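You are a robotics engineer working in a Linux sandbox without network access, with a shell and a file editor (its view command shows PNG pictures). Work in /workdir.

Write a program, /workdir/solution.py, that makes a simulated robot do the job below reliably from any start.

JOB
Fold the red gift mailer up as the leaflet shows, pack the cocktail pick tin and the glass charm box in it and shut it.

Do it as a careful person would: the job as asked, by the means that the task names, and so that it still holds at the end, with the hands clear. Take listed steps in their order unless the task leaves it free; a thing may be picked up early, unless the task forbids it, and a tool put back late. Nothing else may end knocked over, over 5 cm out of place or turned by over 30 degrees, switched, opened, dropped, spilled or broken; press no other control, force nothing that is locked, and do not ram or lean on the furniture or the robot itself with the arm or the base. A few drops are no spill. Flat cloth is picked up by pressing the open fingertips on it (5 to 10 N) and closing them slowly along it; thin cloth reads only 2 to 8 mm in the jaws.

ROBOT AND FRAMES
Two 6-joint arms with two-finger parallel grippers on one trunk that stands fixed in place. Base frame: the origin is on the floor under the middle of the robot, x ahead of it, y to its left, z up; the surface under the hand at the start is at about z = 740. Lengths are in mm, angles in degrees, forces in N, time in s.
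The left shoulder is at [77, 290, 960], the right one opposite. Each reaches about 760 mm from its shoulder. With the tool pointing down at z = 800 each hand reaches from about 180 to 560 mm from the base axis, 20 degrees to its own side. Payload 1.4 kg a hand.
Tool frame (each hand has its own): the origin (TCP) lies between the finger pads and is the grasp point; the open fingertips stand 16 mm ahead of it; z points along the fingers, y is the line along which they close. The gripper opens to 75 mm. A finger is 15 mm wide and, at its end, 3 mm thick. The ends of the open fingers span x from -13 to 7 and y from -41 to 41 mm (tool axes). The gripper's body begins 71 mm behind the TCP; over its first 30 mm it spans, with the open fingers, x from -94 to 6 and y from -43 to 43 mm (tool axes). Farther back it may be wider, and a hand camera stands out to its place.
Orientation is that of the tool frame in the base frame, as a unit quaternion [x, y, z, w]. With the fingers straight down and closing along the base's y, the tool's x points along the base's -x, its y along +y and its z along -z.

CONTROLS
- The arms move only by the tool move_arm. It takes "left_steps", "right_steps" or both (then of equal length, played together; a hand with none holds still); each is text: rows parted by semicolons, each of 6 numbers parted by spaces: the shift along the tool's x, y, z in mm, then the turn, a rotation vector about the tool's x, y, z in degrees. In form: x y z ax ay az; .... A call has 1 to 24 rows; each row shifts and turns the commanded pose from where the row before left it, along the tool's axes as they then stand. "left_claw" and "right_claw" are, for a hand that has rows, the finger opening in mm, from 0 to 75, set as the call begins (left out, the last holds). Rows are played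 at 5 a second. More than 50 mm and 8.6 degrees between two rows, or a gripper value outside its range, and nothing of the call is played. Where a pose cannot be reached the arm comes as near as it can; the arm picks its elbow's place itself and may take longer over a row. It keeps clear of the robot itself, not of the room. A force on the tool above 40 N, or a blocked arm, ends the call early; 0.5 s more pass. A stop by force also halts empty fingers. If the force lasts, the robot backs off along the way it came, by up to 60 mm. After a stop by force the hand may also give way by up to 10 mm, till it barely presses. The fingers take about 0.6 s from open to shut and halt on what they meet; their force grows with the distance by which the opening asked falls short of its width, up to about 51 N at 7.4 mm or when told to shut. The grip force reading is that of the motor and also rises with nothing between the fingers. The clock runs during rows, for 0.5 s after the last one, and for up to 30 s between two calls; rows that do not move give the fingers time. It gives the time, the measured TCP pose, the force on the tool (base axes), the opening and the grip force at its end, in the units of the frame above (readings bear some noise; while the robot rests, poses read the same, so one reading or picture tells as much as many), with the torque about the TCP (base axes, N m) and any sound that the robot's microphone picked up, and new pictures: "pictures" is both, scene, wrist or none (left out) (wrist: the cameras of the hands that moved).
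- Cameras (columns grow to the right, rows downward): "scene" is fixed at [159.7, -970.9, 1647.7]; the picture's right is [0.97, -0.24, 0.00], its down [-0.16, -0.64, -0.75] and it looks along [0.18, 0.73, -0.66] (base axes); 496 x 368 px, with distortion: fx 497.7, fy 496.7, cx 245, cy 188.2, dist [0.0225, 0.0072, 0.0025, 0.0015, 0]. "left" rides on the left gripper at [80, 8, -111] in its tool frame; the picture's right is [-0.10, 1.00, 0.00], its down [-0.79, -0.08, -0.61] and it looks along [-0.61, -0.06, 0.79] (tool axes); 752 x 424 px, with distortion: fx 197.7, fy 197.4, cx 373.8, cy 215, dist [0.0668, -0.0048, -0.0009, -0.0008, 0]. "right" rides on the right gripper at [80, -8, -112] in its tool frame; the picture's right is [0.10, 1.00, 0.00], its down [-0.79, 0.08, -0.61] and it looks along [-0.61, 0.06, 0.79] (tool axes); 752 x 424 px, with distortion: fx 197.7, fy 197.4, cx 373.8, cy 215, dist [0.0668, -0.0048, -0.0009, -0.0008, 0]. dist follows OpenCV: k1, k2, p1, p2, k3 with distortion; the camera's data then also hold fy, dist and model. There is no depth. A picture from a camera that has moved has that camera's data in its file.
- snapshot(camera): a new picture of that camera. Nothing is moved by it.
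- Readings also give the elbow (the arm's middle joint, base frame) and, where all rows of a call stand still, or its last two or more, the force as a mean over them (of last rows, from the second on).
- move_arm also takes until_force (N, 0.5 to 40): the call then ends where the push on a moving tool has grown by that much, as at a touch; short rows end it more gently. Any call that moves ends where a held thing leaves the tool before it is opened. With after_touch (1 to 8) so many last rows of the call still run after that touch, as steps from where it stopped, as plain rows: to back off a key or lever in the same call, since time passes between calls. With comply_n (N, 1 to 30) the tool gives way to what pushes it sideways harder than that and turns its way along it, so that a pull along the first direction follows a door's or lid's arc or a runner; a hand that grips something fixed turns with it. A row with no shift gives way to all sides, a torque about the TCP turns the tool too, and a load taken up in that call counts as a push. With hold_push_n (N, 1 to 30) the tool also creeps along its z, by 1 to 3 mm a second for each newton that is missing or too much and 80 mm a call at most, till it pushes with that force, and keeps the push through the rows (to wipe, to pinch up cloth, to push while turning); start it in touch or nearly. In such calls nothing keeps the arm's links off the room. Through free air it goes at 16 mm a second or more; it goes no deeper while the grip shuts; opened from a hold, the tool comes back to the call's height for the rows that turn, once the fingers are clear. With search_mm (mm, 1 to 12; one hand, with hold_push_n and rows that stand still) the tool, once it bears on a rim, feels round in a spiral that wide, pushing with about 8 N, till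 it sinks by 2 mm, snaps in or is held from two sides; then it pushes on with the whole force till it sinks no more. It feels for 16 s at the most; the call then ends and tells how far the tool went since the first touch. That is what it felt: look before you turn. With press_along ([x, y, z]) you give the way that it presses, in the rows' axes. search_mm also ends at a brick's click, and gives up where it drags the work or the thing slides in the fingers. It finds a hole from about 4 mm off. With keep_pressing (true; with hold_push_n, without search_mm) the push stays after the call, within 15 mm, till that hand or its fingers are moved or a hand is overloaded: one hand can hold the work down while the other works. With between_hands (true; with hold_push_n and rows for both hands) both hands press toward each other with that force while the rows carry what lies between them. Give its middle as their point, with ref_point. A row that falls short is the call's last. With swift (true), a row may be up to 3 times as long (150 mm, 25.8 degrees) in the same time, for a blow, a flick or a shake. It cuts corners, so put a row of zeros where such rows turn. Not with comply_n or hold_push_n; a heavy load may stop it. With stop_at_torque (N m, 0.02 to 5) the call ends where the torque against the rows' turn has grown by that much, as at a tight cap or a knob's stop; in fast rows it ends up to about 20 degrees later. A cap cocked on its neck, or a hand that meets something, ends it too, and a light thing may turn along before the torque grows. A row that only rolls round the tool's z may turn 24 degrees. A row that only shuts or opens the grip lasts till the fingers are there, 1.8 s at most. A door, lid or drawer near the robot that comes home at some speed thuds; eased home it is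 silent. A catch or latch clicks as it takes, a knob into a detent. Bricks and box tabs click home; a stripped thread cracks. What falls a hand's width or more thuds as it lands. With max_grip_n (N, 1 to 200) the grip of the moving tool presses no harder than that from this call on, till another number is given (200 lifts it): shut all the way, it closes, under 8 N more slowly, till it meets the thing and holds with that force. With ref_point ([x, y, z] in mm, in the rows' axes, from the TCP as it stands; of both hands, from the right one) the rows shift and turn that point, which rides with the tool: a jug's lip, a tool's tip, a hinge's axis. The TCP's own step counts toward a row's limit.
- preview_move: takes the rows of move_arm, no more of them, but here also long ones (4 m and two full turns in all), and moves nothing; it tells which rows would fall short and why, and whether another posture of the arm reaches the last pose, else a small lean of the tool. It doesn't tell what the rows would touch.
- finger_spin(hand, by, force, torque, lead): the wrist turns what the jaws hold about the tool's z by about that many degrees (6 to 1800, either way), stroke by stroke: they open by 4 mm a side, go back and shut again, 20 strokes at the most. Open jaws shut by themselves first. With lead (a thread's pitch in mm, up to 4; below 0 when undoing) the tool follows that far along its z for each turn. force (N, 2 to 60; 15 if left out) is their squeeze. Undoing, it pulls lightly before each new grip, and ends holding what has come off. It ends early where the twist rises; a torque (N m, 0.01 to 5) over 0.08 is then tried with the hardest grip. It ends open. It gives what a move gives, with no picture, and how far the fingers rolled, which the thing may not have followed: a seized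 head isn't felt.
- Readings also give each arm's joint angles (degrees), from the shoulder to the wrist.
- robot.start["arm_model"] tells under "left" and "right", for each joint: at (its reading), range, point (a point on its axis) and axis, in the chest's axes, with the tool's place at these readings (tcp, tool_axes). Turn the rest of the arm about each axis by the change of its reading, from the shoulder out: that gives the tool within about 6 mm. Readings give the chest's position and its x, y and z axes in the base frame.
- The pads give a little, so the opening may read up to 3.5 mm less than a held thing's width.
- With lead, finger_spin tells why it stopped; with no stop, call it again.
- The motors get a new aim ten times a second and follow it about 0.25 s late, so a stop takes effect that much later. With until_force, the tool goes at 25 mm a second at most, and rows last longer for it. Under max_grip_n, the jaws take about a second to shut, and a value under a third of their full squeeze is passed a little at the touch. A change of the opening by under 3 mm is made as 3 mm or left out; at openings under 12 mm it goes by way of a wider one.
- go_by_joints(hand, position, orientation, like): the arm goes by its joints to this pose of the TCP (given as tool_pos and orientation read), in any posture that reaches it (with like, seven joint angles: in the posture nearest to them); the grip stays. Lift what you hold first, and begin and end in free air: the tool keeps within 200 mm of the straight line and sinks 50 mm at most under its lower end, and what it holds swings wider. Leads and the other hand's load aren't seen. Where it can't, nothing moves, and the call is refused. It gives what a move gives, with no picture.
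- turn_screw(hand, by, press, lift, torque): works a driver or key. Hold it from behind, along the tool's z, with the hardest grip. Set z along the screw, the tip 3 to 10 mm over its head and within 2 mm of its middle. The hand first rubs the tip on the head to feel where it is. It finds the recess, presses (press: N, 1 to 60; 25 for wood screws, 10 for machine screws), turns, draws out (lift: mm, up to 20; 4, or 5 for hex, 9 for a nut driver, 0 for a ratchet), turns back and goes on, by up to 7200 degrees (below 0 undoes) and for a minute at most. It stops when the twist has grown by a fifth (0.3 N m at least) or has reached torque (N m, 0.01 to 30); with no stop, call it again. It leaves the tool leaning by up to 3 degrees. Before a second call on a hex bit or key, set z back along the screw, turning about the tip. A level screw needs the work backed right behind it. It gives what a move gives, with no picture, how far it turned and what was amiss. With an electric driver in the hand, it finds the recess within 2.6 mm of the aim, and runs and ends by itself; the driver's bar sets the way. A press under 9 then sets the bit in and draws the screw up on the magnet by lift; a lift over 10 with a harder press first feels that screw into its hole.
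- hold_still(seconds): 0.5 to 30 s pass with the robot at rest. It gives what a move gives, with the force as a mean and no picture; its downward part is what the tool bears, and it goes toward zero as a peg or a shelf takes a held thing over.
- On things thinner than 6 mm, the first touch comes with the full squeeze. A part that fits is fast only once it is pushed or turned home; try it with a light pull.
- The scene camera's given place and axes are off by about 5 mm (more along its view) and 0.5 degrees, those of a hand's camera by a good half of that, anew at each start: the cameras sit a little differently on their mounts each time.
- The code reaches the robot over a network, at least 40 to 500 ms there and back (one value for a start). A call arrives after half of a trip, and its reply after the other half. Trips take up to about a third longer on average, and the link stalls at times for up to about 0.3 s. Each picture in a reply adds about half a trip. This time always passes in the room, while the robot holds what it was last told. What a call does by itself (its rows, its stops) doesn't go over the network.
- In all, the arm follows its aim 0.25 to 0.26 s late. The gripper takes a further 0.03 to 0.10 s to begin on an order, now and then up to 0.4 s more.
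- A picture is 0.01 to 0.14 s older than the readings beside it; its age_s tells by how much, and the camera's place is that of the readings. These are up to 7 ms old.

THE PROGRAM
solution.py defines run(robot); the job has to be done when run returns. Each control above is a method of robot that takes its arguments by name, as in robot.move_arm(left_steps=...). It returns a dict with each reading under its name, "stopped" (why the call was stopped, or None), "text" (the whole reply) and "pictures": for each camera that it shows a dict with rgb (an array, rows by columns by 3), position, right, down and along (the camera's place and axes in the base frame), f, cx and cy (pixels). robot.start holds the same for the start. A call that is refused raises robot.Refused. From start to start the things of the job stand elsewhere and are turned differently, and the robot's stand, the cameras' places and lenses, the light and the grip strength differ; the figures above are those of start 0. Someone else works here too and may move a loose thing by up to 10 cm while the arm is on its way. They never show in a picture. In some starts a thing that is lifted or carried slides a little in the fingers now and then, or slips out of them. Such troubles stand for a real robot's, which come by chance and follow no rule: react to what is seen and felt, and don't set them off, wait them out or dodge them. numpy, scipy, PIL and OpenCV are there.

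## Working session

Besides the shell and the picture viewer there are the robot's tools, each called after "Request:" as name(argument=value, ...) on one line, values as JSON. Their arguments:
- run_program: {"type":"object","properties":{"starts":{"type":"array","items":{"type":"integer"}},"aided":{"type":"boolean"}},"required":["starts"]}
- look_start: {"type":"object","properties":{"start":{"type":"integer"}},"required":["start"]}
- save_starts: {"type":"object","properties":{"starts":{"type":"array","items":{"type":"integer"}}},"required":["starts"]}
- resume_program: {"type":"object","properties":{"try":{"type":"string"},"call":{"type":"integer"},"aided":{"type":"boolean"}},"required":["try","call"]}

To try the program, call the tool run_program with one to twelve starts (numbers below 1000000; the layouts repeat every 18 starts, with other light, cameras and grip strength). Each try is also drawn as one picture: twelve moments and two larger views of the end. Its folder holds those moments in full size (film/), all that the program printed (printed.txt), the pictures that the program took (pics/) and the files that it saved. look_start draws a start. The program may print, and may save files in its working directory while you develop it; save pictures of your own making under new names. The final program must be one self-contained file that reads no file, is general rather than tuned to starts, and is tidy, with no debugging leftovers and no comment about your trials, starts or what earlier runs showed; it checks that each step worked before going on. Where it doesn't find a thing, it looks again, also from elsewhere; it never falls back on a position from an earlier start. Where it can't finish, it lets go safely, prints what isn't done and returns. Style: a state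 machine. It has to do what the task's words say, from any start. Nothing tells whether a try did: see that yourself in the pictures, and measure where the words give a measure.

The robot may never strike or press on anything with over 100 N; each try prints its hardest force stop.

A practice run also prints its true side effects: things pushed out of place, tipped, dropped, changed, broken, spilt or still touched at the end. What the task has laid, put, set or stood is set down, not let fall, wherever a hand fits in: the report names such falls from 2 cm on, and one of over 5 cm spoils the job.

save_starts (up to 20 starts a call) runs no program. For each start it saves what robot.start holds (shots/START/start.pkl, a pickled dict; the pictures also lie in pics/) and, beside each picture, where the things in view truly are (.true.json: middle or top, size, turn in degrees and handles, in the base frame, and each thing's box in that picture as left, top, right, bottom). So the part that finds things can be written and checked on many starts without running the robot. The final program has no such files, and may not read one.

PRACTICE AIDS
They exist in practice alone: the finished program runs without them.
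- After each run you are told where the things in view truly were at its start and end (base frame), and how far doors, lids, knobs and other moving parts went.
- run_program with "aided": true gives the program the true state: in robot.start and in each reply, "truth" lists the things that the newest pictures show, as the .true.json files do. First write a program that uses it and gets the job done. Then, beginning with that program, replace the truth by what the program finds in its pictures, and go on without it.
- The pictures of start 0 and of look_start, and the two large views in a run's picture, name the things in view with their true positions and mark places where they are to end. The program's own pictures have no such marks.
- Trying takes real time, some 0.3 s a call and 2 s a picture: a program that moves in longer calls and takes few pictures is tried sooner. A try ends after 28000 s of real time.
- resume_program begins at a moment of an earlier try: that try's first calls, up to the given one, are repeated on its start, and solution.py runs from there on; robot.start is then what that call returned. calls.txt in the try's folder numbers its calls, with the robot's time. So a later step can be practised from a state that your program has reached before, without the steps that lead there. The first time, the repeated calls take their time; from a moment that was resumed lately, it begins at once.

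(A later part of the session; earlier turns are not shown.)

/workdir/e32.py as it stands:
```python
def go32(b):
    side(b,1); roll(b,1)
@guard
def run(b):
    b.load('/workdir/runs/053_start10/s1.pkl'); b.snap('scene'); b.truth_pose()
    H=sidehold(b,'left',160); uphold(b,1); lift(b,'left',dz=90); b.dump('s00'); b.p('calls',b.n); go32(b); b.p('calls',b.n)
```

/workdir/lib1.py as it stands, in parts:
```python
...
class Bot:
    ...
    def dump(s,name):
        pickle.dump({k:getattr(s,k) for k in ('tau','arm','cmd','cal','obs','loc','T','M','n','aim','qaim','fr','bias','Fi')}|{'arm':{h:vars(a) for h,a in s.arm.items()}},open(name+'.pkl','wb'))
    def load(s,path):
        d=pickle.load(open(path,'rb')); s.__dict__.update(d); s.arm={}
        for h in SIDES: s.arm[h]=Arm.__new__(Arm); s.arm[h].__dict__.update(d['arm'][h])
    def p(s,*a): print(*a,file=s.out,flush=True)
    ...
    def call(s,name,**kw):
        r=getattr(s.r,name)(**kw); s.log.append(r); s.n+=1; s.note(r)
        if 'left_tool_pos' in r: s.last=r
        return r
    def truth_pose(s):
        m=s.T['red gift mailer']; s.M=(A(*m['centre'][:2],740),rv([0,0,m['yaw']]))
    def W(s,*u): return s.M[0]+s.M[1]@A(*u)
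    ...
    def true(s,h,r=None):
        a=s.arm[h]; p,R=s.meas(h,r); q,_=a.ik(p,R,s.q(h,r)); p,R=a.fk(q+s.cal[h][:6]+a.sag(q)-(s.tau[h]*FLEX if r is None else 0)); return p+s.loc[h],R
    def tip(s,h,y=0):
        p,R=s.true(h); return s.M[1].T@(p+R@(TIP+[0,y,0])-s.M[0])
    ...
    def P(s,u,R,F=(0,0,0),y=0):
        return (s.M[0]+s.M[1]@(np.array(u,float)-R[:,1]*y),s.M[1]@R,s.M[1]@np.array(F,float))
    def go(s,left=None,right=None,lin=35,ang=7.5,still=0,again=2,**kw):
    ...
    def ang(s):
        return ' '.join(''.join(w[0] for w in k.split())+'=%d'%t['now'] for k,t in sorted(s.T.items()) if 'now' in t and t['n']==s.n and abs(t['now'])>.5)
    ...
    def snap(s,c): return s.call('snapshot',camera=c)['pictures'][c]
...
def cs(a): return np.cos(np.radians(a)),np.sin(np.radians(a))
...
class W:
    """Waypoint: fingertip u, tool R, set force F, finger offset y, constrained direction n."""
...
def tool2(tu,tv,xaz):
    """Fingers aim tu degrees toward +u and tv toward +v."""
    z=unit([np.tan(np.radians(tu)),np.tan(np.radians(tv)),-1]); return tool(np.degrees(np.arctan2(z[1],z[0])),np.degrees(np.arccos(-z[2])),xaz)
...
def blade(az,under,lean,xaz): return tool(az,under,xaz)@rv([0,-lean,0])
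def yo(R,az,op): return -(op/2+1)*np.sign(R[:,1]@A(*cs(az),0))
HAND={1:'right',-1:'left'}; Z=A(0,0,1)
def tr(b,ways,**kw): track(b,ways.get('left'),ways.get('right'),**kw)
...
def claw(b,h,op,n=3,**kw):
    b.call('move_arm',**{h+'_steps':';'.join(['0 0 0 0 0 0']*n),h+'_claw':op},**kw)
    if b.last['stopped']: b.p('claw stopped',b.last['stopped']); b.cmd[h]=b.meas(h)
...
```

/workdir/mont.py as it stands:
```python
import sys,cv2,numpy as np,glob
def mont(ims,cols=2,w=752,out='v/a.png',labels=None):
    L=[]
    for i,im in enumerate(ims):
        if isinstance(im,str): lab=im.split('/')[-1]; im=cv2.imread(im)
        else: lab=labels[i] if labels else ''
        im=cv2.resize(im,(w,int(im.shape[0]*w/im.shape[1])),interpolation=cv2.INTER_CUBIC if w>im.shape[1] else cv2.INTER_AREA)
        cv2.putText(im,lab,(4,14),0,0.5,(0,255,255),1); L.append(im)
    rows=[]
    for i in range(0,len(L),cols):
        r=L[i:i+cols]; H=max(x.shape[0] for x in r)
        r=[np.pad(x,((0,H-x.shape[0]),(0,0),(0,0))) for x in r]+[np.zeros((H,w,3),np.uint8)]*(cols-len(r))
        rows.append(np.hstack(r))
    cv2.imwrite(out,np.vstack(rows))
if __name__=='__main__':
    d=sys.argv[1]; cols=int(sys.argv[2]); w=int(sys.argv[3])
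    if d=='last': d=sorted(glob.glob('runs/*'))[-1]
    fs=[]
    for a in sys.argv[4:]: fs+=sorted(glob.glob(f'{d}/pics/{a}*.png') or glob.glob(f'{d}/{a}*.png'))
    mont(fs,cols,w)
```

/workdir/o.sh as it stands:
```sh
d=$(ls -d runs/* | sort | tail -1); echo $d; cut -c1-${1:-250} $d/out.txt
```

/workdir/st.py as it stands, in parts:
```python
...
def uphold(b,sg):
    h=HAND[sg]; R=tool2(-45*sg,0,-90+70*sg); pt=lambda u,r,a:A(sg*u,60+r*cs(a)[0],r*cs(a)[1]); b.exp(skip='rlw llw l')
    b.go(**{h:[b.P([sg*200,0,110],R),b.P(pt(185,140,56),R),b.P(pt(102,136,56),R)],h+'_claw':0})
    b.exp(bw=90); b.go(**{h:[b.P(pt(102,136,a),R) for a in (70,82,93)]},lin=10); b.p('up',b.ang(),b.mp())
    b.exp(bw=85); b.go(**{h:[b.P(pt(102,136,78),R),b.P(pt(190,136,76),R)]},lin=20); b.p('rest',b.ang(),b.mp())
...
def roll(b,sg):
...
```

```bash
cd /workdir; cat runs/058_start10/out.txt | cut -c1-220; ls runs/058_start10 runs/058_start10/pics | tail -40; cat lastpics.py; cat crop.py; ls v
```

```text
up lbe=80 lfe=86 llw=4 l=3 rbe=80 rfe=86 rlw=1 tf=0 M(0 0 2 y0 t0)
rest bw=85 fw=83 lbe=80 lfe=86 llw=4 rbe=80 rlw=1 M(0 0 2 y0 t0)
calls 248
pinch [-54.6 -59.3  34.3] 2.3 bw=83 fw=84 lbe=80 lfe=86 llw=4 rfe=86 M(-1 3 2 y1 t0)
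lifted [-56.6 -44.3  71.4] bw=79 fw=75 lbe=80 lfe=86 llw=4 low=0 rfe=86 M(-2 8 22 y1 t19)
under [211.9 -24.1   7.3] bw=78 fw=75 lbe=80 lfe=86 low=0 rbe=80 rfe=86 M(-4 8 21 y1 t19)
down [-58.3 -49.9  34.9] bw=78 fw=90 lbe=80 lfe=86 low=0 rbe=80 rfe=86 riw=4 row=10 rwt=5 M(-7 8 2 y2 t0)
263 ow 15 bw=78 fw=90 lbe=80 lfe=86 low=0 rbe=80 rfe=86 riw=9 row=12 rwt=9 M(0 0 2 y0 t0)
264 ow 30 bw=78 fw=89 lbe=80 lfe=86 low=0 rbe=80 rfe=86 riw=11 rlw=1 row=23 rwt=11 M(0 0 2 y0 t0)
265 ow 50 bw=78 fw=89 lbe=80 lfe=86 low=0 rbe=80 rfe=86 riw=6 rlw=1 row=47 rwt=7 M(0 0 2 y0 t0)
266 ow 70 bw=78 fw=89 lbe=80 lfe=86 low=0 rbe=83 rfe=88 riw=6 rlw=1 row=69 rwt=7 M(0 0 2 y0 t0)
267 ow 90 bw=78 fw=89 lbe=80 lfe=86 low=0 rbe=90 rfe=90 riw=5 rlw=1 row=90 rwt=7 M(0 0 2 y0 t0)
calls 267
268 roll 110 [-3.9 -1.3  1.4] [0.5 0.1 0.1] 65.5 bw=78 fw=89 lbe=80 lfe=86 low=0 rbe=90 rfe=90 riw=13 rlw=1 row=90 rwt=17 M(0 0 2 y0 t0)
269 roll 130 [-3.4 -1.5 -0.5] [ 1.3 -0.1  0.7] 65.5 fw=89 lbe=80 lfe=86 low=0 l=3 rbe=91 rfe=90 riw=13 rlw=1 row=90 rwt=36 M(0 0 2 y0 t0)
270 roll 150 [-0.3 -1.  -0.1] [ 1.3 -0.   0.6] 65.9 bw=78 fw=89 lbe=80 lfe=86 low=0 rbe=93 rfe=90 riw=13 rlw=1 row=90 rwt=52 M(0 0 2 y0 t0)
271 roll 170 [ 1.7 -1.  -0.9] [1.1 0.1 0.5] 65.9 bw=78 fw=89 lbe=80 lfe=86 low=0 rbe=95 rfe=90 riw=19 rlw=1 row=90 rwt=66 M(0 0 2 y0 t0)
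272 roll 190 [0.4 0.2 1.5] [ 0.8  0.4 -0.2] 61.6 bw=79 fw=89 lbe=80 lfe=86 low=0 rbe=97 rfe=90 riw=29 rlw=1 row=90 rwt=72 M(0 0 1 y0 t0)
273 roll 205 [-2.5  2.   3.3] [ 0.8  0.5 -0.8] 53.8 bw=79 fw=89 lbe=80 lfe=86 low=0 l=3 rbe=97 rfe=90 riw=42 rlw=1 row=90 rwt=70 M(0 0 1 y0 t0)
274 roll 220 [-2.2  2.6  3.6] [ 0.7  0.7 -1.6] 44.1 bw=79 fw=89 lbe=80 lfe=86 low=0 rbe=95 rfe=89 riw=59 rlw=1 row=90 rwt=68 M(0 0 1 y0 t0)
275 roll 235 [1.2 2.8 2.3] [ 0.4  0.7 -2.2] 33.5 bw=79 fw=89 lbe=80 lfe=86 low=0 rbe=89 rfe=89 riw=83 rlw=1 row=88 rwt=63 M(0 1 2 y0 t0)
   >> ['stopped in row 2 (right hand): the held thing left the tool; the commanded pose is now the measured one']
277 roll 250 [1.7 2.5 3.2] [-0.   0.9 -3.2] 20.7 bw=80 fw=89 lbe=80 lfe=86 low=0 rbe=89 rfe=89 riw=101 rlw=1 row=89 rwt=62 M(0 1 2 y0 t0)
   >> ['stopped in row 2 (right hand): the held thing left the tool; the commanded pose is now the measured one']
279 roll 262 [-0.   3.   1.5] [-0.1  0.7 -3.3] 15.6 bw=81 fw=89 lbe=80 lfe=86 low=0 rbe=89 rfe=89 riw=112 rlw=1 row=89 rwt=59 M(-1 1 2 y0 t0)
280 lock [90.2  1.  24. ] 8.6 bw=81 fw=90 lbe=80 lfe=86 low=0 rbe=89 rfe=89 riw=117 rlw=1 row=90 rwt=61 M(0 0 2 y0 t0)
282 push [88.5  1.8 23.8] 8.6 bw=81 fw=90 lbe=80 lfe=86 low=0 rbe=89 rfe=89 riw=117 rlw=1 row=90 rwt=61 M(-1 1 2 y0 t0)
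283 push [87.1  2.  24.1] 8.6 bw=81 fw=90 lbe=80 lfe=86 low=0 rbe=89 rfe=89 riw=117 rlw=1 row=90 rwt=62 M(-1 1 2 y0 t0)
284 push [87.1  0.3 22.2] 8.6 bw=81 fw=90 lbe=80 lfe=86 low=0 rbe=89 rfe=89 riw=117 rlw=1 row=90 rwt=62 M(-1 1 2 y0 t0)
bw=81 fw=90 lbe=80 lfe=86 low=0 rbe=89 rfe=89 riw=101 rlw=1 row=88 rwt=56
rest bw=81 fw=90 lbe=80 lfe=86 rbe=80 rfe=86 riw=70 rlw=1 row=51 rwt=37 M(0 0 2 y0 t0)
calls 288
runs/058_start10:
calls.txt
film
film.png
log.pkl
out.txt
pics
printed.txt
s0.pkl
s00.pkl
s1.pkl
solution.py

runs/058_start10/pics:
293_scene.json
293_scene.png
294_scene.json
294_scene.png
315_right.json
315_right.png
318_scene.json
318_scene.png
337_right.json
337_right.png
345_right.json
345_right.png
import sys,glob
from mont import mont
d=sorted(glob.glob('runs/*'))[-1]; f=sorted(glob.glob(f'{d}/pics/*.png'))[-int(sys.argv[1]):]
mont(f,int(sys.argv[2]) if len(sys.argv)>2 else 2,int(sys.argv[3]) if len(sys.argv)>3 else 640)
import sys,glob,cv2
from mont import mont
d=sorted(glob.glob('runs/*'))[-1]; x0,y0,x1,y1=map(int,sys.argv[2].split(','))
f=sorted(glob.glob(f'{d}/pics/*{sys.argv[1]}*.png'))[-int(sys.argv[3]):]
mont([cv2.convertScaleAbs(cv2.imread(a)[y0:y1,x0:x1],alpha=1.5) for a in f],int(sys.argv[4]),int(sys.argv[5]),labels=[a.split('/')[-1] for a in f])
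a.png
s0.png
scenes0.png
scenes1.png
```

View /workdir/start0/pics/000_scene.png

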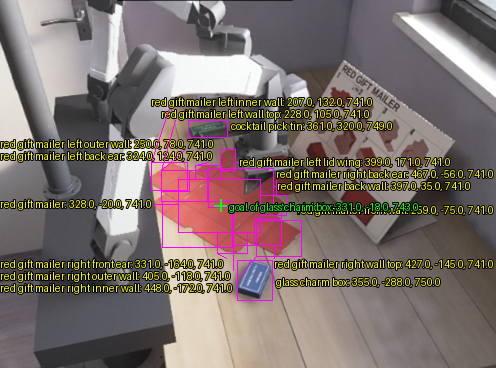

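```bash
cd /workdir; python3 - <<'E'
import cv2
from mont import mont
a=cv2.imread('runs/058_start10/pics/337_right.png'); b=cv2.imread('runs/058_start10/pics/345_right.png')
mont([cv2.convertScaleAbs(x[60:424,150:600],alpha=1.4) for x in (a,b)],2,760)
E
cat model.py; python3 -c "
import json
for t in json.load(open('shots/10/pics/000_scene.true.json')) if isinstance(json.load(open('shots/10/pics/000_scene.true.json')),list) else json.load(open('shots/10/pics/000_scene.true.json')).items(): print(t)
" | cut -c1-400
```

```text
# panels: name -> (parent, hinge point, hinge axis, outline) in the flat blank's frame
def _panels():
    P={'base':(None,None,None,[(-93.3,-56.5),(93.3,-56.5),(93.3,56.5),(-93.3,56.5)]),
       'fw':('base',(0,-56.5),(-1,0),[(-90,-56.5),(-90,-119.5),(-10,-119.5),(-8.7,-114.5),(-5,-110.8),(0,-109.5),(5,-110.8),(8.7,-114.5),(10,-119.5),(90,-119.5),(90,-56.5)]),
       'bw':('base',(0,56.5),(1,0),[(-90,56.5),(90,56.5),(90,119.5),(-90,119.5)]),
       'l':('bw',(0,119.5),(1,0),[(-82.3,119.5),(82.3,119.5),(82.3,229),(-82.3,229)]),
       'tf':('l',(0,229),(1,0),[(-77,229),(77,229),(77,262),(74,273),(66,280),(55,283),(-55,283),(-66,280),(-74,273),(-77,262)])}
    ear=[(90,59),(141,59),(141,101),(116,115),(90,117)]
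    for k,s in (('l',-1),('r',1)):
        m=lambda pts,t=1: [(s*u,t*v) for u,v in pts][::s*t]
        P[k+'fe']=('fw',(s*90,0),(0,-s),m(ear,-1)); P[k+'be']=('bw',(s*90,0),(0,-s),m(ear))
        P[k+'ow']=('base',(s*93.3,0),(0,-s),m([(93.3,-56.5),(156.3,-56.5),(156.3,56.5),(93.3,56.5)]))
        P[k+'wt']=(k+'ow',(s*156.3,0),(0,-s),m([(156.3,-53),(163.1,-53),(163.1,53),(156.3,53)]))
        P[k+'iw']=(k+'wt',(s*163.1,0),(0,-s),m([(163.1,-52.5),(223,-50),(223,50),(163.1,52.5)]))
        P[k+'lw']=('l',(s*82.3,0),(0,-s),m([(82.3,119.5),(100,125.5),(118,141),(134.5,166),(134.5,201),(82.3,219)]))
    return P
PANELS=_panels()
def placed(ang):
    T={}
    for k,(par,p,ax,_) in PANELS.items():
        if par is None: T[k]=(np.eye(3),np.zeros(3)); continue
        R,t=T[par]; Q=rv(A(*ax,0)*ang.get(k,0)); c=A(*p,1.25); T[k]=(R@Q,t+R@(c-Q@c))
    return T
def outline(T,k,z=1.25):
    R,t=T[k]; o=np.array(PANELS[k][3],float); return np.c_[o,np.full(len(o),z)]@R.T+t
('time_s', 0.0)
('things', [{'name': 'red gift mailer', 'centre': [364.0, 6.0, 741.0], 'size': [186.0, 113.0, 3.0], 'yaw': -83.0, 'tilt': 0, 'foot_top_z': [740.0, 743.0], 'box': [210, 159, 260, 215]}, {'name': 'cocktail pick tin', 'centre': [413.0, 258.0, 749.0], 'size': [115.0, 42.0, 18.0], 'yaw': -40.0, 'tilt': 0, 'foot_top_z': [740.0, 758.0], 'box': [196, 122, 227, 132]}, {'name': 'red gift mailer inside', 'to
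```

View /workdir/v/a.png

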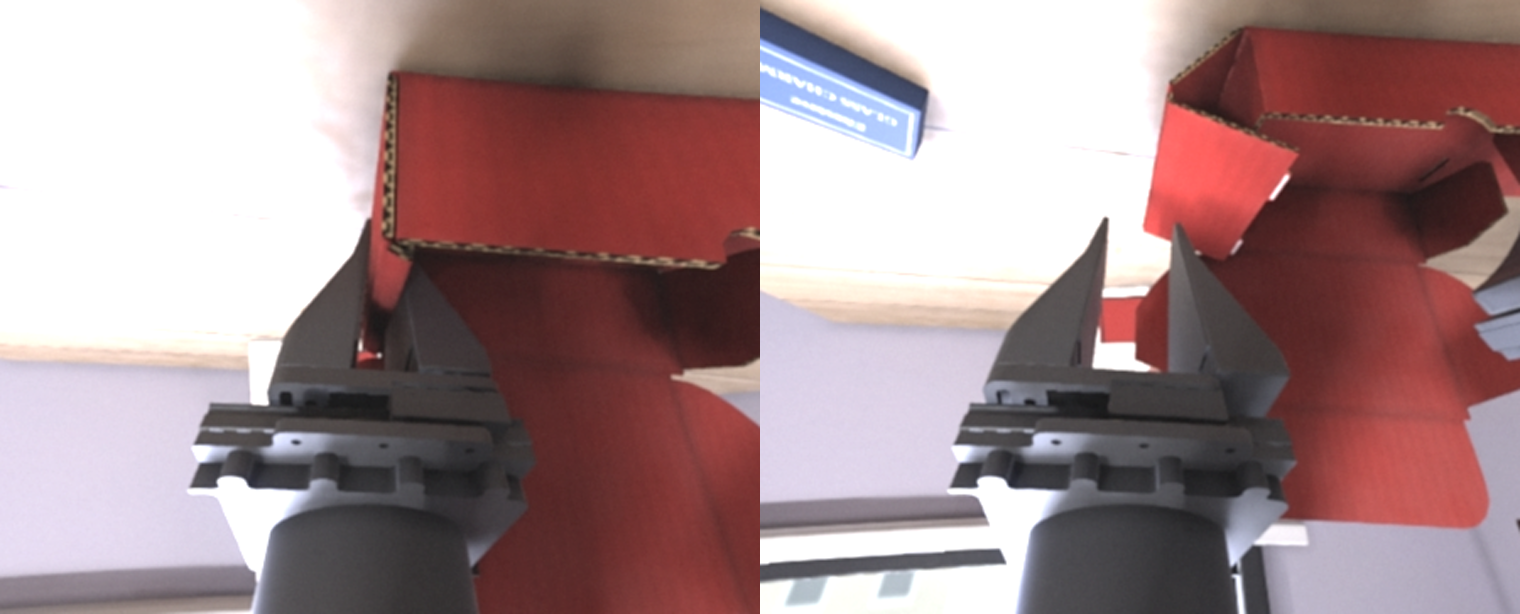

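```bash
cd /workdir; python3 -c "
import json
for t in json.load(open('shots/10/pics/000_scene.true.json'))['things']: print(t)
" | cut -c1-420 | head -14; cat runs/058_start10/printed.txt | head; sed -n '263,268p' runs/058_start10/calls.txt | cut -c1-200; cat t12.py; cat dry.py; cat plan.py
```

```text
{'name': 'red gift mailer', 'centre': [364.0, 6.0, 741.0], 'size': [186.0, 113.0, 3.0], 'yaw': -83.0, 'tilt': 0, 'foot_top_z': [740.0, 743.0], 'box': [210, 159, 260, 215]}
{'name': 'cocktail pick tin', 'centre': [413.0, 258.0, 749.0], 'size': [115.0, 42.0, 18.0], 'yaw': -40.0, 'tilt': 0, 'foot_top_z': [740.0, 758.0], 'box': [196, 122, 227, 132]}
{'name': 'red gift mailer inside', 'top': [368.0, 6.0, 743.0], 'size': [142.0, 86.0], 'yaw': -83.0}
{'name': 'glass charm box', 'centre': [423.0, -311.0, 750.0], 'size': [85.0, 52.0, 20.0], 'yaw': -116.0, 'tilt': 0, 'foot_top_z': [740.0, 760.0], 'box': [294, 239, 314, 266]}
{'name': 'red gift mailer left wall top', 'centre': [344.0, 165.0, 741.0], 'moves': 'turns', 'axis': [0.99, 0.13, 0.0], 'pivot': [345.0, 161.0, 741.0], 'now': 0.0, 'shut_open': [90.0, 0.0], 'box': [199, 145, 221, 165]}
{'name': 'red gift mailer left inner wall', 'centre': [340.0, 199.0, 741.0], 'handles': [[337.0, 222.0, 741.0]], 'moves': 'turns', 'axis': [0.99, 0.13, 0.0], 'pivot': [344.0, 168.0, 741.0], 'now': 0.0, 'shut_open': [90.0, 0.0], 'box': [189, 137, 221, 163]}
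{'name': 'red gift mailer right front ear', 'centre': [293.0, -119.0, 741.0], 'handles': [[299.0, -138.0, 741.0]], 'moves': 'turns', 'axis': [-0.99, -0.13, 0.0], 'pivot': [288.0, -94.0, 741.0], 'now': -0.0, 'shut_open': [90.0, 0.0], 'box': [230, 217, 244, 234]}
{'name': 'red gift mailer left outer wall', 'centre': [349.0, 130.0, 741.0], 'moves': 'turns', 'axis': [0.99, 0.13, 0.0], 'pivot': [353.0, 99.0, 741.0], 'now': -0.0, 'shut_open': [90.0, 0.0], 'box': [199, 146, 234, 178]}
{'name': 'red gift mailer right outer wall', 'centre': [380.0, -118.0, 741.0], 'moves': 'turns', 'axis': [-0.99, -0.13, 0.0], 'pivot': [376.0, -87.0, 741.0], 'now': -0.0, 'shut_open': [90.0, 0.0]}
{'name': 'red gift mailer right wall top', 'centre': [384.0, -153.0, 741.0], 'moves': 'turns', 'axis': [-0.99, -0.13, 0.0], 'pivot': [384.0, -149.0, 741.0], 'now': 0.0, 'shut_open': [90.0, 0.0]}
{'name': 'red gift mailer right inner wall', 'centre': [389.0, -187.0, 741.0], 'handles': [[392.0, -210.0, 741.0]], 'moves': 'turns', 'axis': [-0.99, -0.13, 0.0], 'pivot': [385.0, -156.0, 741.0], 'now': 0.0, 'shut_open': [90.0, 0.0], 'box': [269, 229, 287, 243]}
{'name': 'red gift mailer left back ear', 'centre': [436.0, 131.0, 741.0], 'handles': [[430.0, 150.0, 741.0]], 'moves': 'turns', 'axis': [0.99, 0.13, 0.0], 'pivot': [441.0, 106.0, 741.0], 'now': 0.0, 'shut_open': [90.0, 0.0], 'box': [226, 141, 247, 158]}
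{'name': 'red gift mailer left front ear', 'centre': [264.0, 109.0, 741.0], 'handles': [[265.0, 129.0, 741.0]], 'moves': 'turns', 'axis': [0.99, 0.13, 0.0], 'pivot': [265.0, 84.0, 741.0], 'now': -0.0, 'shut_open': [90.0, 0.0], 'box': [192, 170, 210, 189]}
{'name': 'red gift mailer front wall', 'centre': [277.0, -5.0, 741.0], 'moves': 'turns', 'axis': [-0.13, 0.99, 0.0], 'pivot': [308.0, -1.0, 741.0], 'now': 0.0, 'shut_open': [90.0, 0.0], 'box': [198, 178, 243, 227]}
263 501.5 s move_arm
264 502.7 s move_arm
265 503.9 s move_arm
266 505.3 s move_arm
267 506.7 s move_arm
268 507.9 s move_arm
exec(open('dry.py').read()); exec(compile(open('e32.py').read(),'e','exec'))
b=Dry(397,bw=85,l=4,fw=84,rbe=80,lbe=80,rfe=86,lfe=86); b.place('left',[-160,-5,95],blade(90,5,25,180),40); b.place('right',[190,93,132],tool2(-45,0,-20),0)
go32(b)
"""Dry run of stage code: perfect tracking, prints clearances per call."""
import sys
exec(open('plan.py').read())
LAB=['B']*18+['C']*12+['F']*(2*len(FV))+['W']*7
class Dry(Bot):
    def __init__(s,X=392,Y=0,yaw=-90,**card):
        s.M=(A(X,Y,740),rv([0,0,yaw])); s.card=dict(card); s.arm=ARM; s.n=0; s.op={h:0 for h in SIDES}; s.cur={}; s.Fi={h:np.zeros(3) for h in SIDES}; s.skip=(); s.T={}; s.aim={}; s.lim=12; s.last=__import__('collections').defaultdict(float,text='',stopped=None)
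        for h in SIDES: s.aim[h]=(PARK[h][0],DOWN,np.zeros(3))
    def place(s,h,u,R,op=0): s.aim[h]=s.P(u,R); s.op[h]=op
    def p(s,*a): pass
    def show(s,*a,**k): pass
    def snap(s,c): pass
    def dump(s,n): pass
    def mp(s): return ''
    def ang(s): return ''
    def truth_pose(s): pass
    def call(s,*a,**k): return s.last
    def true(s,h,r=None): p,R,_=s.aim[h]; return p-R@TIP,R
    def q(s,h,r=None): p,R=s.true(h); return ARM[h].ik(p,R,ARM[h].at)[0]
    def force(s,h): return np.zeros(3)
    def exp(s,skip=None,**k):
        s.card.update(k)
        if skip is not None: s.skip=skip.split()
    def settle(s,h,u,R,n=2,tol=1,y=0,**kw): s.go(**{h:s.P(u,R,y=y)},**kw)
    def hand(s,h,p,R,F):
        o,Q=s.M; return Hand(h,Q.T@(p-o),Q.T@R,s.op[h],0,Q.T@F,X=o[0],Y=o[1],yaw=yaw_of(s))
    def go(s,left=None,right=None,lin=35,ang=7.5,**kw):
        tr={}
        for h,w in (('left',left),('right',right)):
            s.op[h]=kw.get(h+'_claw',s.op[h]); tr[h]=[s.aim[h]]
            for x in ([] if w is None else w if isinstance(w,list) else [w]):
                p,R,F=tr[h][-1]; p1,R1=x[:2]; F1=x[2] if len(x)>2 else np.zeros(3); r=lg(R.T@R1)
                k=max(1,int(np.ceil(max(np.linalg.norm(p1-p)/lin,np.linalg.norm(r)/ang,np.linalg.norm(F1-F)/2.5)-.05)))
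                tr[h]+=[(p+(p1-p)*i/k,R@rv(r*i/k),F+(F1-F)*i/k) for i in range(1,k+1)]
            s.aim[h]=tr[h][-1]
        bad={}; n=max(map(len,tr.values())); s.n+=1; H={}
        def put(k,v,lim,i):
            if v<lim and v<bad.get(k,(99,))[0]: bad[k]=(v,i)
        for i in range(n):
            for h in SIDES:
                if i<len(tr[h]):
                    H[h]=x=s.hand(h,*tr[h][i])
                    if len(tr[h])==1: continue
                    put(h[0]+'J%d'%x.j,x.jm,14,i); put(h[0]+':plate',x.plate,22,i); put(h[0]+':table',x.table,6,i)
                    cv,r=x.cv,x.rv
                    for part in 'FBCW':
                        m=np.array([l==part for l in LAB]); x.cv,x.rv=cv[m],r[m]
                        for k,v in x.card(s.card,skip=20).items():
                            if not (k in s.skip and part=='F'): put(f'{h[0]}{part}:{k}',v,s.lim if part!='F' else 3,i)
                    x.cv,x.rv=cv,r
            put('apart',apart(H['left'],H['right']),20,i)
        f=sys._getframe(1); w=[]
        while f and len(w)<3:
            if f.f_code.co_name not in ('<module>','settle','tr','track'): w.append(f'{f.f_code.co_name}:{f.f_lineno}')
            f=f.f_back
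        if bad: print(s.n,'<'.join(w),' '.join(f'{k}={v:.0f}@{i}/{n-1}' for k,(v,i) in bad.items()))
        return s.last
exec(compile(open('st.py').read(),'st','exec'))
def now(b,k): return b.card.get({v:x for x,v in KEY.items()}[k],0)
def allang(b): return ''
def bwang(b): return b.card['bw']
def claw(b,h,op,n=3,**kw): b.op[h]=op
exec(open('lib1.py').read()); exec(open('model.py').read())
_st=pickle.load(open('shots/10/start.pkl','rb')); ARM={h:Arm(_st['arm_model'][h],A(0,0,960)) for h in SIDES}
CX=np.load('colx.npy')
def seg(a,b,n): a,b=np.array(a,float),np.array(b,float); return [a+(b-a)*t for t in np.linspace(0,1,n)]
def parts(x):
    F=seg([x[0],1.5,14,2.5],[x[1],x[2],-58,4],7)+seg([-6,1.5,14,2.5],[x[3],x[4],-30,4],4)+seg([x[3],x[4],-30,4],[x[5],x[2],x[6],5],5)[1:]+seg([x[1],x[2],-58,4],[x[5],x[2],x[6],5],5)[1:-1]
    T=[]
    for yy in (-x[7],0,x[7]): T+=seg([x[8],yy,x[9],x[10]],[x[11],yy,x[9],x[10]],4)
    T+=seg([-44,0,-110,x[12]],[-44,0,-150,x[12]],3)+seg([10,0,x[13],x[14]],[60,0,x[15],x[14]],3)
    for yy in (-x[16],x[16]): T+=[[x[17],yy+8,x[18],x[19]],[x[20],yy+8,x[21],x[19]]]
    return np.array(F),np.array(T)
FC,TC=parts(CX)
# visual shape, for clearance to the card and the table
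FV=np.array(seg([3,1.5,13,2],[3,23,-58,3],9)+seg([-5,1.5,13,2],[-40,13,-28,3],6)+seg([-40,13,-28,3],[-90,23,-56,3],6)[1:]+seg([3,23,-58,3],[-90,23,-58,3],6)[1:-1]+seg([3,2,0,2],[3,2,-58,2],7)+seg([-15,2,0,2],[-42,2,-30,2],4)[1:]+seg([-42,2,-30,2],[-90,2,-58,2],5)[1:])
TV=np.array([p for yy in (-35,0,35) for p in seg([-86,yy,-80,9],[-2,yy,-80,9],5)]+seg([-44,0,-110,31],[-44,0,-150,31],3)+seg([10,0,-105,9],[60,0,-122,9],4)+[[x,y+8,z,11] for y in(-11,11) for x,z in ((72,-120),(90,-108),(85,-134),(100,-124))])
class Hand:
    def __init__(s,h,u,R,op=0,y=0,F=(0,0,0),X=385,yaw=-90,Y=0):
        Q=rv([0,0,yaw]); o=A(X,Y,740); a=ARM[h]; Rw=Q@R; tip=o+Q@(np.array(u,float)-R[:,1]*y); s.h=h
        q,s.e=a.ik(tip-Rw@TIP,Rw,a.at); t,Rr,P,Ax=a.fk(q,True); qc=q+np.degrees(np.cross(Ax,tip-P)@(Q@np.array(F,float))/1000/KP)-a.sag(q)
        s.q=qc; s.jm=a.margin(qc).min() if s.e<.5 else -50; s.j=a.margin(qc).argmin()+1; sg=1 if h=='left' else -1
        def sph(q,Fp,Tp):
            p,R,P,Ax=a.fk(q,True); L=CX[22:30]; loc=np.vstack([Tp[:,:3]*[1,sg,1]]+[(Fp[:,:3]+[0,op/2,0])*[1,k,1] for k in (1,-1)])
            w=p+R@A(-44,0,-166.4); d=unit(P[4]-w); ex=[w,w+d*L[5],(w+d*L[5]+P[3])/2,P[3]]+[P[3]+(P[2]-P[3])*t for t in (.15,.3,.5)]
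            return np.vstack([loc@R.T+p,ex]),np.r_[Tp[:,3],Fp[:,3],Fp[:,3],L[0],L[1],L[2],L[4]+2,L[3],L[3],L[3]]
        s.c,s.r=sph(qc,FC,TC); c,s.rv=sph(q,FV,TV); s.cv=(c-o)@Q; s.u=np.array(u,float)
        dx=s.c[:,0]-CX[30]; dz=np.maximum(CX[31]-s.c[:,2],s.c[:,2]-875)
        s.plate=(np.hypot(np.maximum(dx,0),np.maximum(dz,0))+np.minimum(np.maximum(dx,dz),0)-s.r).min()
        far=np.linalg.norm(s.cv-s.u,axis=1)>30; s.table=(s.cv[:,2]-s.rv)[far].min()
    def card(s,ang,skip=14):
        T=placed(ang); far=np.linalg.norm(s.cv-s.u,axis=1)>skip; c,r=s.cv[far],s.rv[far]; out={}
        for k,(R,t) in T.items():
            l=(c-t)@R; o=np.array(PANELS[k][3],float); a=o; e=np.roll(o,-1,0)-o; w=l[:,None,:2]-a
            tt=np.clip((w*e).sum(2)/(e*e).sum(1),0,1); d=np.linalg.norm(w-tt[...,None]*e,axis=2).min(1)
            cr=((w[...,1]>0)!=(w[...,1]-e[:,1]>0))&(w[...,0]<e[:,0]*w[...,1]/np.where(e[:,1]==0,1e-9,e[:,1])); d[cr.sum(1)%2==1]=0
            out[k]=(np.hypot(d,l[:,2]-1.25)-1.25-r).min()
        return out
    def txt(s,ang=None,n=3):
        o=f'{s.h[0]} J{s.j}:{s.jm:.0f} plate {s.plate:.0f} tab {s.table:.0f}'
        if ang is not None: o+=' '+' '.join(f'{k}:{v:.0f}' for k,v in sorted(s.card(ang).items(),key=lambda x:x[1])[:n])
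        return o
def apart(a,b): return (np.linalg.norm(a.c[:,None]-b.c[None],axis=2)-a.r[:,None]-b.r).min()
def both(a,b,ang=None): print(f'apart {apart(a,b):.0f} |',a.txt(ang),'|',b.txt(ang))
def tool2(tu,tv,xaz):
    """Fingers aim tu degrees toward +u and tv toward +v."""
    z=unit([np.tan(np.radians(tu)),np.tan(np.radians(tv)),-1]); return tool(np.degrees(np.arctan2(z[1],z[0])),np.degrees(np.arccos(-z[2])),xaz)
def blade(az,under,lean,xaz): return tool(az,under,xaz)@rv([0,-lean,0])
def yo(R,az,op): return -(op/2+1)*np.sign(R[:,1]@A(*cs(az),0))
def lead(h,u,R,F,X=385):
    a=Hand(h,u,R,0,0,F,X=X); b=Hand(h,u,R,0,0,(0,0,0),X=X); dq=(a.q-b.q)*(1+FLEX*KP*np.pi/180)
    p,Q=ARM[h].fk(b.q+dq); p0,Q0=ARM[h].fk(b.q); return '%.0f/%.0f'%(np.linalg.norm(p-p0),np.linalg.norm(lg(Q.T@Q0)))
```

```bash
cd /workdir; cat > e33.py <<'E'
def roll2(b,sg):
    h,g=HAND[sg],HAND[-sg]; k='lr'[sg>0]; az=90+90*sg; U=A(sg,0,0); R=lambda un,le=24:blade(az,un,le,270); b.Fi[h]=np.zeros(3)
    def step(ps,r,un,op,f,cap=4):
        c,s=cs(ps); n=s*U-c*Z; p=A(sg*np.interp(ps,[90,200],[92,87.5]),0,np.interp(ps,[150,200],[66,64.5]))+r*(c*U+s*Z)+3*n; y=-yo(R(un),az,op); b.exp(**{k+'wt':min(90,ps-90),k+'iw':max(0,ps-180)})
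        tr(b,{h:W(p,R(un),A(0,0,-f*n[2]) if ps>180 else -f*n,y)},keep=True,cap=cap,gain=.6,lin=6,still=1,**{h+'_claw':op}); b.p(b.n,'roll',ps,r,b.tip(h,y)-p,b.Fi[h],b.last[h+'_opening'],b.ang(),b.mp())
    for a in ((110,39,30,66,2),(130,38,28,66,2),(150,32,25,66,2),(170,24,20,60,3),(185,16,15,50,4),(190,10,10,40,6),(195,7,8,36,9),(195,7,8,36,14),(200,7,8,36,20)): step(*a)
    b.snap(h); b.call('hold_still',seconds=10); b.p(b.ang()); b.dump('s0'); b.p('calls',b.n)
    b.Fi[h]=np.zeros(3)
    for a in ((185,14,10,40,2),(185,30,15,55,1),(205,38,16,54,2),(220,41,13,44,2),(235,42,9,33,2),(250,42,5,22,2),(262,42,2,14,1)): step(*a)
    b.go(**{h:b.P([sg*90,0,23],R(0)),h+'_claw':0},lin=3,still=6,max_grip_n=12); b.p(b.n,'lock',b.tip(h),b.last[h+'_opening'],b.ang(),b.mp())
    for F in (25,50):
        claw(b,h,0,n=6,max_grip_n=F); b.p(b.n,'grip',F,b.tip(h),b.last[h+'_opening'],b.ang(),b.mp(),b.last['text'][-100:])
    claw(b,h,30,max_grip_n=200); b.p(b.ang()); b.go(**{h:[b.P([sg*90,-20,80],R(0)),b.P([sg*150,-30,110],R(0))]},lin=12); b.snap(h); b.p('rest',b.ang(),b.mp())
@guard
def run(b):
    b.load('/workdir/runs/058_start10/s0.pkl'); b.snap('scene'); b.truth_pose()
    roll2(b,1); b.p('calls',b.n)
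E
cat lib1.py st.py e33.py > solution.py
```

```text
(no output)
```

Request:
resume_program(try="runs/058_start10", call=265, aided=true)

```text
start 10: the program ran to its end; ended at 545 s after 25 calls; force stops 0; side effects: gift box front is still touched; picture: runs/059_start10/film.png
truly, at the start (base frame, mm): red gift mailer middle [364.0, 6.0, 741.0], turned -83.0 degrees; cocktail pick tin middle [413.0, 258.0, 749.0], turned -40.0 degrees; red gift mailer inside top [368.0, 6.0, 743.0], turned -83.0 degrees; glass charm box middle [423.0, -311.0, 750.0], turned -116.0 degrees; red gift mailer left wall top middle [344.0, 165.0, 741.0], turned to 0.0 degrees (shut 90.0, open 0.0); red gift mailer left inner wall middle [340.0, 199.0, 741.0], turned to 0.0 degrees (shut 90.0, open 0.0); red gift mailer right front ear middle [293.0, -119.0, 741.0], turned to -0.0 degrees (shut 90.0, open 0.0); red gift mailer left outer wall middle [349.0, 130.0, 741.0], turned to -0.0 degrees (shut 90.0, open 0.0); red gift mailer right outer wall middle [380.0, -118.0, 741.0], turned to -0.0 degrees (shut 90.0, open 0.0); red gift mailer right wall top middle [384.0, -153.0, 741.0], turned to 0.0 degrees (shut 90.0, open 0.0); red gift mailer right inner wall middle [389.0, -187.0, 741.0], turned to 0.0 degrees (shut 90.0, open 0.0); red gift mailer left back ear middle [436.0, 131.0, 741.0], turned to 0.0 degrees (shut 90.0, open 0.0); red gift mailer left front ear middle [264.0, 109.0, 741.0], turned to -0.0 degrees (shut 90.0, open 0.0); red gift mailer front wall middle [277.0, -5.0, 741.0], turned to 0.0 degrees (shut 90.0, open 0.0); red gift mailer right back ear middle [465.0, -97.0, 741.0], turned to 0.0 degrees (shut 90.0, open 0.0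); red gift mailer left lid wing middle [525.0, 132.0, 741.0], turned to 0.0 degrees (shut 90.0, open 0.0)
truly, at the end (base frame, mm): red gift mailer middle [404.0, 10.0, 742.0], turned -88.0 degrees; cocktail pick tin middle [422.0, 272.0, 749.0], turned -25.0 degrees; red gift mailer inside top [408.0, 10.0, 743.0], turned -88.0 degrees; glass charm box middle [423.0, -311.0, 750.0], turned -116.0 degrees; red gift mailer left front ear middle [369.0, 101.0, 772.0], turned to 86.2 degrees (shut 90.0, open 0.0); red gift mailer front wall middle [347.0, 8.0, 773.0], turned to 90.2 degrees (shut 90.0, open 0.0); red gift mailer right inner wall middle [407.0, -93.0, 809.0], turned to 67.9 degrees (shut 90.0, open 0.0); red gift mailer right wall top middle [408.0, -122.0, 795.0], turned to 39.4 degrees (shut 90.0, open 0.0); red gift mailer left outer wall middle [399.0, 135.0, 742.0], turned to 0.5 degrees (shut 90.0, open 0.0); red gift mailer left back ear middle [437.0, 105.0, 775.0], turned to 80.8 degrees (shut 90.0, open 0.0); red gift mailer right outer wall middle [408.0, -103.0, 766.0], turned to 51.7 degrees (shut 90.0, open 0.0); red gift mailer right front ear middle [375.0, -82.0, 772.0], turned to 86.8 degrees (shut 90.0, open 0.0); red gift mailer right lid wing middle [479.0, -92.0, 859.0], turned to 0.6 degrees (shut 90.0, open 0.0); red gift mailer right back ear middle [444.0, -82.0, 775.0], turned to 80.4 degrees (shut 90.0, open 0.0); red gift mailer left wall top middle [398.0, 170.0, 742.0], turned to -0.3 degrees (shut 90.0, open 0.0); red gift mailer back wall middle [465.0, 12.0, 773.0], turned to 80.7 degrees (shut 90.0, open 0.0)
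truly, parts that move: red gift mailer left wall top turns from 90 (shut) to 0 (open) degrees: 0 at the start, -0.3 to 0 on the way, -0.3 at the end; red gift mailer left inner wall turns from 90 (shut) to 0 (open) degrees: 0 at the start, 0 to 0.4 on the way, 0.3 at the end; red gift mailer right front ear turns from 90 (shut) to 0 (open) degrees: -0 at the start, -0 to 90.1 on the way, 86.8 at the end; red gift mailer left outer wall turns from 90 (shut) to 0 (open) degrees: -0 at the start, -0 to 0.9 on the way, 0.5 at the end; red gift mailer right outer wall turns from 90 (shut) to 0 (open) degrees: -0 at the start, -0 to 90.4 on the way, 51.7 at the end; red gift mailer right wall top turns from 90 (shut) to 0 (open) degrees: 0 at the start, -0.4 to 77.5 on the way, 39.4 at the end; red gift mailer right inner wall turns from 90 (shut) to 0 (open) degrees: 0 at the start, 0 to 114 on the way, 67.9 at the end; red gift mailer left back ear turns from 90 (shut) to 0 (open) degrees: 0 at the start, 0 to 80.8 on the way, 80.8 at the end
```

```bash
cd /workdir; sh o.sh
```

```text
runs/059_start10
269 roll 110 39 [-5.  -1.3  1.5] [ 0.8 -0.   0.2] 65.5 bw=78 fw=89 lbe=80 lfe=86 low=0 rbe=90 rfe=90 riw=13 rlw=1 row=90 rwt=18 M(0 0 2 y0 t0)
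270 roll 130 38 [-3.4 -1.3  0.6] [ 1.4 -0.1  0.5] 65.5 fw=89 lbe=80 lfe=86 low=0 l=3 rbe=91 rfe=90 riw=13 rlw=1 row=90 rwt=35 M(0 0 2 y0 t0)
271 roll 150 32 [-5.6 -0.9  2.3] [2.  0.  0.5] 65.9 bw=78 fw=89 lbe=80 lfe=86 low=0 rbe=93 rfe=90 riw=13 rlw=1 row=90 rwt=53 M(0 0 2 y0 t0)
272 roll 170 24 [-4.3 -0.6  2.6] [2.3 0.3 0. ] 60.1 bw=78 fw=89 lbe=80 lfe=86 low=0 rbe=88 rfe=89 riw=14 rlw=1 row=86 rwt=73 M(0 0 2 y0 t0)
273 roll 185 16 [-4.9  0.5  4.5] [ 2.5  0.8 -1. ] 50.3 bw=78 fw=89 lbe=80 lfe=86 low=0 rbe=87 rfe=89 riw=19 rlw=1 row=83 rwt=77 M(0 0 1 y0 t0)
274 roll 190 10 [-8.6  1.1  1.9] [ 3.4  0.6 -0.6] 40.6 bw=78 fw=89 lbe=80 lfe=86 low=0 rbe=87 rfe=89 riw=34 rlw=1 row=84 rwt=71 M(0 0 1 y0 t0)
275 roll 195 7 [-9.3  0.7 -4.2] [ 3.7 -0.3  1.5] 35.9 bw=78 fw=89 lbe=80 lfe=86 low=0 rbe=88 rfe=89 riw=62 rlw=1 row=85 rwt=60 M(0 0 2 y0 t0)
276 roll 195 7 [ -0.  -10.2 -15.5] [ 2.4 -0.6  3.1] 35.9 bw=79 fw=90 lbe=80 lfe=86 low=0 rbe=89 rfe=89 riw=100 rlw=1 row=89 rwt=59 M(2 -2 2 y-1 t0)
277 roll 200 7 [ -0.6 -17.3 -23.9] [ 1.5 -0.6  3.7] 35.9 bw=79 fw=90 lbe=80 lfe=86 low=0 rbe=89 rfe=89 riw=106 rlw=1 row=89 rwt=59 M(2 -2 2 y-1 t0)
bw=81 fw=90 lbe=80 lfe=86 low=0 rbe=89 rfe=89 riw=114 rlw=1 row=90 rwt=63
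calls 279
280 roll 185 14 [  0.4 -18.4 -17.9] [ 1.2 -0.2  3.8] 40.2 bw=81 fw=90 lbe=80 lfe=86 low=0 rbe=89 rfe=89 riw=89 rlw=1 row=87 rwt=55 M(2 -2 2 y-1 t0)
281 roll 185 30 [-1.   3.7 -3.4] [ 1.3 -0.9  3.7] 55.0 bw=81 fw=90 lbe=80 lfe=86 low=0 l=3 rbe=86 rfe=88 riw=74 rlw=0 row=77 rwt=42 M(2 -2 2 y-1 t0)
282 roll 205 38 [-1.   2.5  6.1] [ 0.6 -0.2  1.8] 55.0 bw=82 fw=90 lbe=80 lfe=86 low=0 l=3 rbe=94 rfe=88 riw=78 rlw=0 row=81 rwt=39 M(2 -2 1 y-1 t0)
283 roll 220 41 [2.  0.9 0.1] [ 0.4 -0.2  1.6] 44.1 bw=82 fw=90 lbe=80 lfe=86 low=0 rbe=88 rfe=89 riw=85 rlw=0 row=86 rwt=50 M(2 -2 2 y-1 t0)
284 roll 235 42 [4.  1.4 1.8] [-0.3  0.   0.7] 31.6 bw=82 fw=90 lbe=80 lfe=86 low=0 rbe=89 rfe=89 riw=93 rlw=0 row=89 rwt=56 M(2 -2 2 y-1 t0)
285 roll 250 42 [4.  1.2 2.6] [-0.9  0.3 -0.5] 21.8 bw=82 fw=90 lbe=80 lfe=86 low=0 rbe=89 rfe=89 riw=102 rlw=0 row=89 rwt=61 M(2 -2 2 y-1 t0)
286 roll 262 42 [3.2 1.9 2. ] [-1.4  0.4 -1.2] 12.9 bw=82 fw=90 lbe=80 lfe=86 low=0 rbe=90 rfe=90 riw=110 rlw=0 row=90 rwt=64 M(2 -2 2 y-1 t0)
287 lock [92.2  2.6 25.2] 9.0 bw=82 fw=90 lbe=80 lfe=86 low=0 rbe=90 rfe=89 riw=113 rlw=0 row=90 rwt=66 M(2 -2 2 y-1 t0)
288 grip 25 [92.4  2.7 25.1] 8.6 bw=82 fw=90 lbe=80 lfe=86 low=0 rbe=89 rfe=89 riw=113 rlw=0 row=90 rwt=66 M(2 -2 1 y-1 t0) n: [-0.0, -0.2, 960.1]
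chest axes: [[1.0, 0.0, 0.0003], [0.0, 1.0, 0.0001], [-0.0003, -0.0001, 1.0]]
289 grip 50 [91.9  2.6 25.1] 8.6 bw=82 fw=90 lbe=80 lfe=86 low=0 rbe=89 rfe=89 riw=113 rlw=0 row=90 rwt=66 M(2 -1 2 y-1 t0) n: [-0.0, -0.2, 960.1]
chest axes: [[1.0, 0.0, 0.0003], [0.0, 1.0, 0.0001], [-0.0003, -0.0001, 1.0]]
bw=82 fw=90 lbe=80 lfe=86 low=0 rbe=89 rfe=89 riw=99 rlw=0 row=88 rwt=61
rest bw=80 fw=90 lbe=80 lfe=86 rbe=80 rfe=86 riw=67 rlw=0 row=51 rwt=39 M(2 -1 2 y-1 t0)
calls 292
```

```bash
cd /workdir; cat > e34.py <<'E'
def owpose(b,sg,a,op,r=None,f=1.2):
    az=90+90*sg; U=A(sg,0,0); C=A(sg*93.3,0,1.25); c,s=cs(a); Ra=blade(az,np.interp(a,[30,90],[45,30]),np.interp(a,[30,80],[10,24]),270)
    return b.P(C+(r or np.interp(a,[15,90],[114,104]))*(c*U+s*Z)+3*(s*U-c*Z),Ra,f*(c*Z-s*U),-yo(Ra,az,op))
def go34(b):
    sg=1; h='right'
    b.go(right=[owpose(b,1,a,0,f=0) for a in (70,50,30)]+[owpose(b,1,30,0,160,0)],right_claw=0,lin=20); b.p(b.ang())
    b.go(right=b.P([250,0,130],tool2(-45,0,-20)))
    uphold(b,1)
    b.go(right=[b.P([250,0,130],tool2(-45,0,-20)),owpose(b,1,30,0,160,0),owpose(b,1,25,0,110,0)])
    for a,op in ((50,20),(70,44),(90,66)):
        b.go(right=owpose(b,1,a,op),right_claw=op,lin=12); b.p(b.n,'ow',a,b.ang(),b.mp())
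    b.dump('s0'); b.p('calls',b.n); roll(b,1)
@guard
def run(b):
    b.load('/workdir/runs/058_start10/s0.pkl'); b.snap('scene'); b.truth_pose()
    go34(b); b.p('calls',b.n)
E
cat lib1.py st.py e34.py > solution.py
```

```text
(no output)
```

Request:
resume_program(try="runs/058_start10", call=265, aided=true)

```text
start 10: the program ran to its end; ended at 552 s after 29 calls; force stops 0; side effects: gift box front is still touched; picture: runs/060_start10/film.png
truly, at the start (base frame, mm): red gift mailer middle [364.0, 6.0, 741.0], turned -83.0 degrees; cocktail pick tin middle [413.0, 258.0, 749.0], turned -40.0 degrees; red gift mailer inside top [368.0, 6.0, 743.0], turned -83.0 degrees; glass charm box middle [423.0, -311.0, 750.0], turned -116.0 degrees; red gift mailer left wall top middle [344.0, 165.0, 741.0], turned to 0.0 degrees (shut 90.0, open 0.0); red gift mailer left inner wall middle [340.0, 199.0, 741.0], turned to 0.0 degrees (shut 90.0, open 0.0); red gift mailer right front ear middle [293.0, -119.0, 741.0], turned to -0.0 degrees (shut 90.0, open 0.0); red gift mailer left outer wall middle [349.0, 130.0, 741.0], turned to -0.0 degrees (shut 90.0, open 0.0); red gift mailer right outer wall middle [380.0, -118.0, 741.0], turned to -0.0 degrees (shut 90.0, open 0.0); red gift mailer right wall top middle [384.0, -153.0, 741.0], turned to 0.0 degrees (shut 90.0, open 0.0); red gift mailer right inner wall middle [389.0, -187.0, 741.0], turned to 0.0 degrees (shut 90.0, open 0.0); red gift mailer left back ear middle [436.0, 131.0, 741.0], turned to 0.0 degrees (shut 90.0, open 0.0); red gift mailer left front ear middle [264.0, 109.0, 741.0], turned to -0.0 degrees (shut 90.0, open 0.0); red gift mailer front wall middle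 [277.0, -5.0, 741.0], turned to 0.0 degrees (shut 90.0, open 0.0); red gift mailer right back ear middle [465.0, -97.0, 741.0], turned to 0.0 degrees (shut 90.0, open 0.0); red gift mailer left lid wing middle [525.0, 132.0, 741.0], turned to 0.0 degrees (shut 90.0, open 0.0)
truly, at the end (base frame, mm): red gift mailer middle [405.0, 12.0, 742.0], turned -87.0 degrees; cocktail pick tin middle [422.0, 272.0, 749.0], turned -25.0 degrees; red gift mailer inside top [409.0, 12.0, 743.0], turned -87.0 degrees; glass charm box middle [423.0, -311.0, 750.0], turned -116.0 degrees; red gift mailer left front ear middle [369.0, 102.0, 772.0], turned to 86.2 degrees (shut 90.0, open 0.0); red gift mailer front wall middle [349.0, 9.0, 773.0], turned to 89.9 degrees (shut 90.0, open 0.0); red gift mailer right inner wall middle [411.0, -90.0, 808.0], turned to 60.2 degrees (shut 90.0, open 0.0); red gift mailer right wall top middle [412.0, -120.0, 794.0], turned to 48.0 degrees (shut 90.0, open 0.0); red gift mailer left outer wall middle [399.0, 137.0, 742.0], turned to 0.5 degrees (shut 90.0, open 0.0); red gift mailer left back ear middle [436.0, 108.0, 775.0], turned to 80.8 degrees (shut 90.0, open 0.0); red gift mailer right front ear middle [379.0, -81.0, 772.0], turned to 86.7 degrees (shut 90.0, open 0.0); red gift mailer right outer wall middle [411.0, -101.0, 766.0], turned to 51.7 degrees (shut 90.0, open 0.0); red gift mailer right lid wing middle [477.0, -90.0, 859.0], turned to 1.4 degrees (shut 90.0, open 0.0); red gift mailer right back ear middle [446.0, -80.0, 775.0], turned to 81.1 degrees (shut 90.0, open 0.0); red gift mailer left wall top middle [397.0, 171.0, 742.0], turned to -0.3 degrees (shut 90.0, open 0.0); red gift mailer back wall middle [466.0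, 15.0, 773.0], turned to 82.8 degrees (shut 90.0, open 0.0)
truly, parts that move: red gift mailer left wall top turns from 90 (shut) to 0 (open) degrees: 0 at the start, -0.3 to 0 on the way, -0.3 at the end; red gift mailer left inner wall turns from 90 (shut) to 0 (open) degrees: 0 at the start, 0 to 0.3 on the way, 0.3 at the end; red gift mailer right front ear turns from 90 (shut) to 0 (open) degrees: -0 at the start, -0 to 90 on the way, 86.7 at the end; red gift mailer left outer wall turns from 90 (shut) to 0 (open) degrees: -0 at the start, -0 to 0.7 on the way, 0.5 at the end; red gift mailer right outer wall turns from 90 (shut) to 0 (open) degrees: -0 at the start, -0 to 90.4 on the way, 51.7 at the end; red gift mailer right wall top turns from 90 (shut) to 0 (open) degrees: 0 at the start, 0 to 89.2 on the way, 48 at the end; red gift mailer right inner wall turns from 90 (shut) to 0 (open) degrees: 0 at the start, 0 to 104.8 on the way, 60.2 at the end; red gift mailer left back ear turns from 90 (shut) to 0 (open) degrees: 0 at the start, 0 to 80.8 on the way, 80.8 at the end
```

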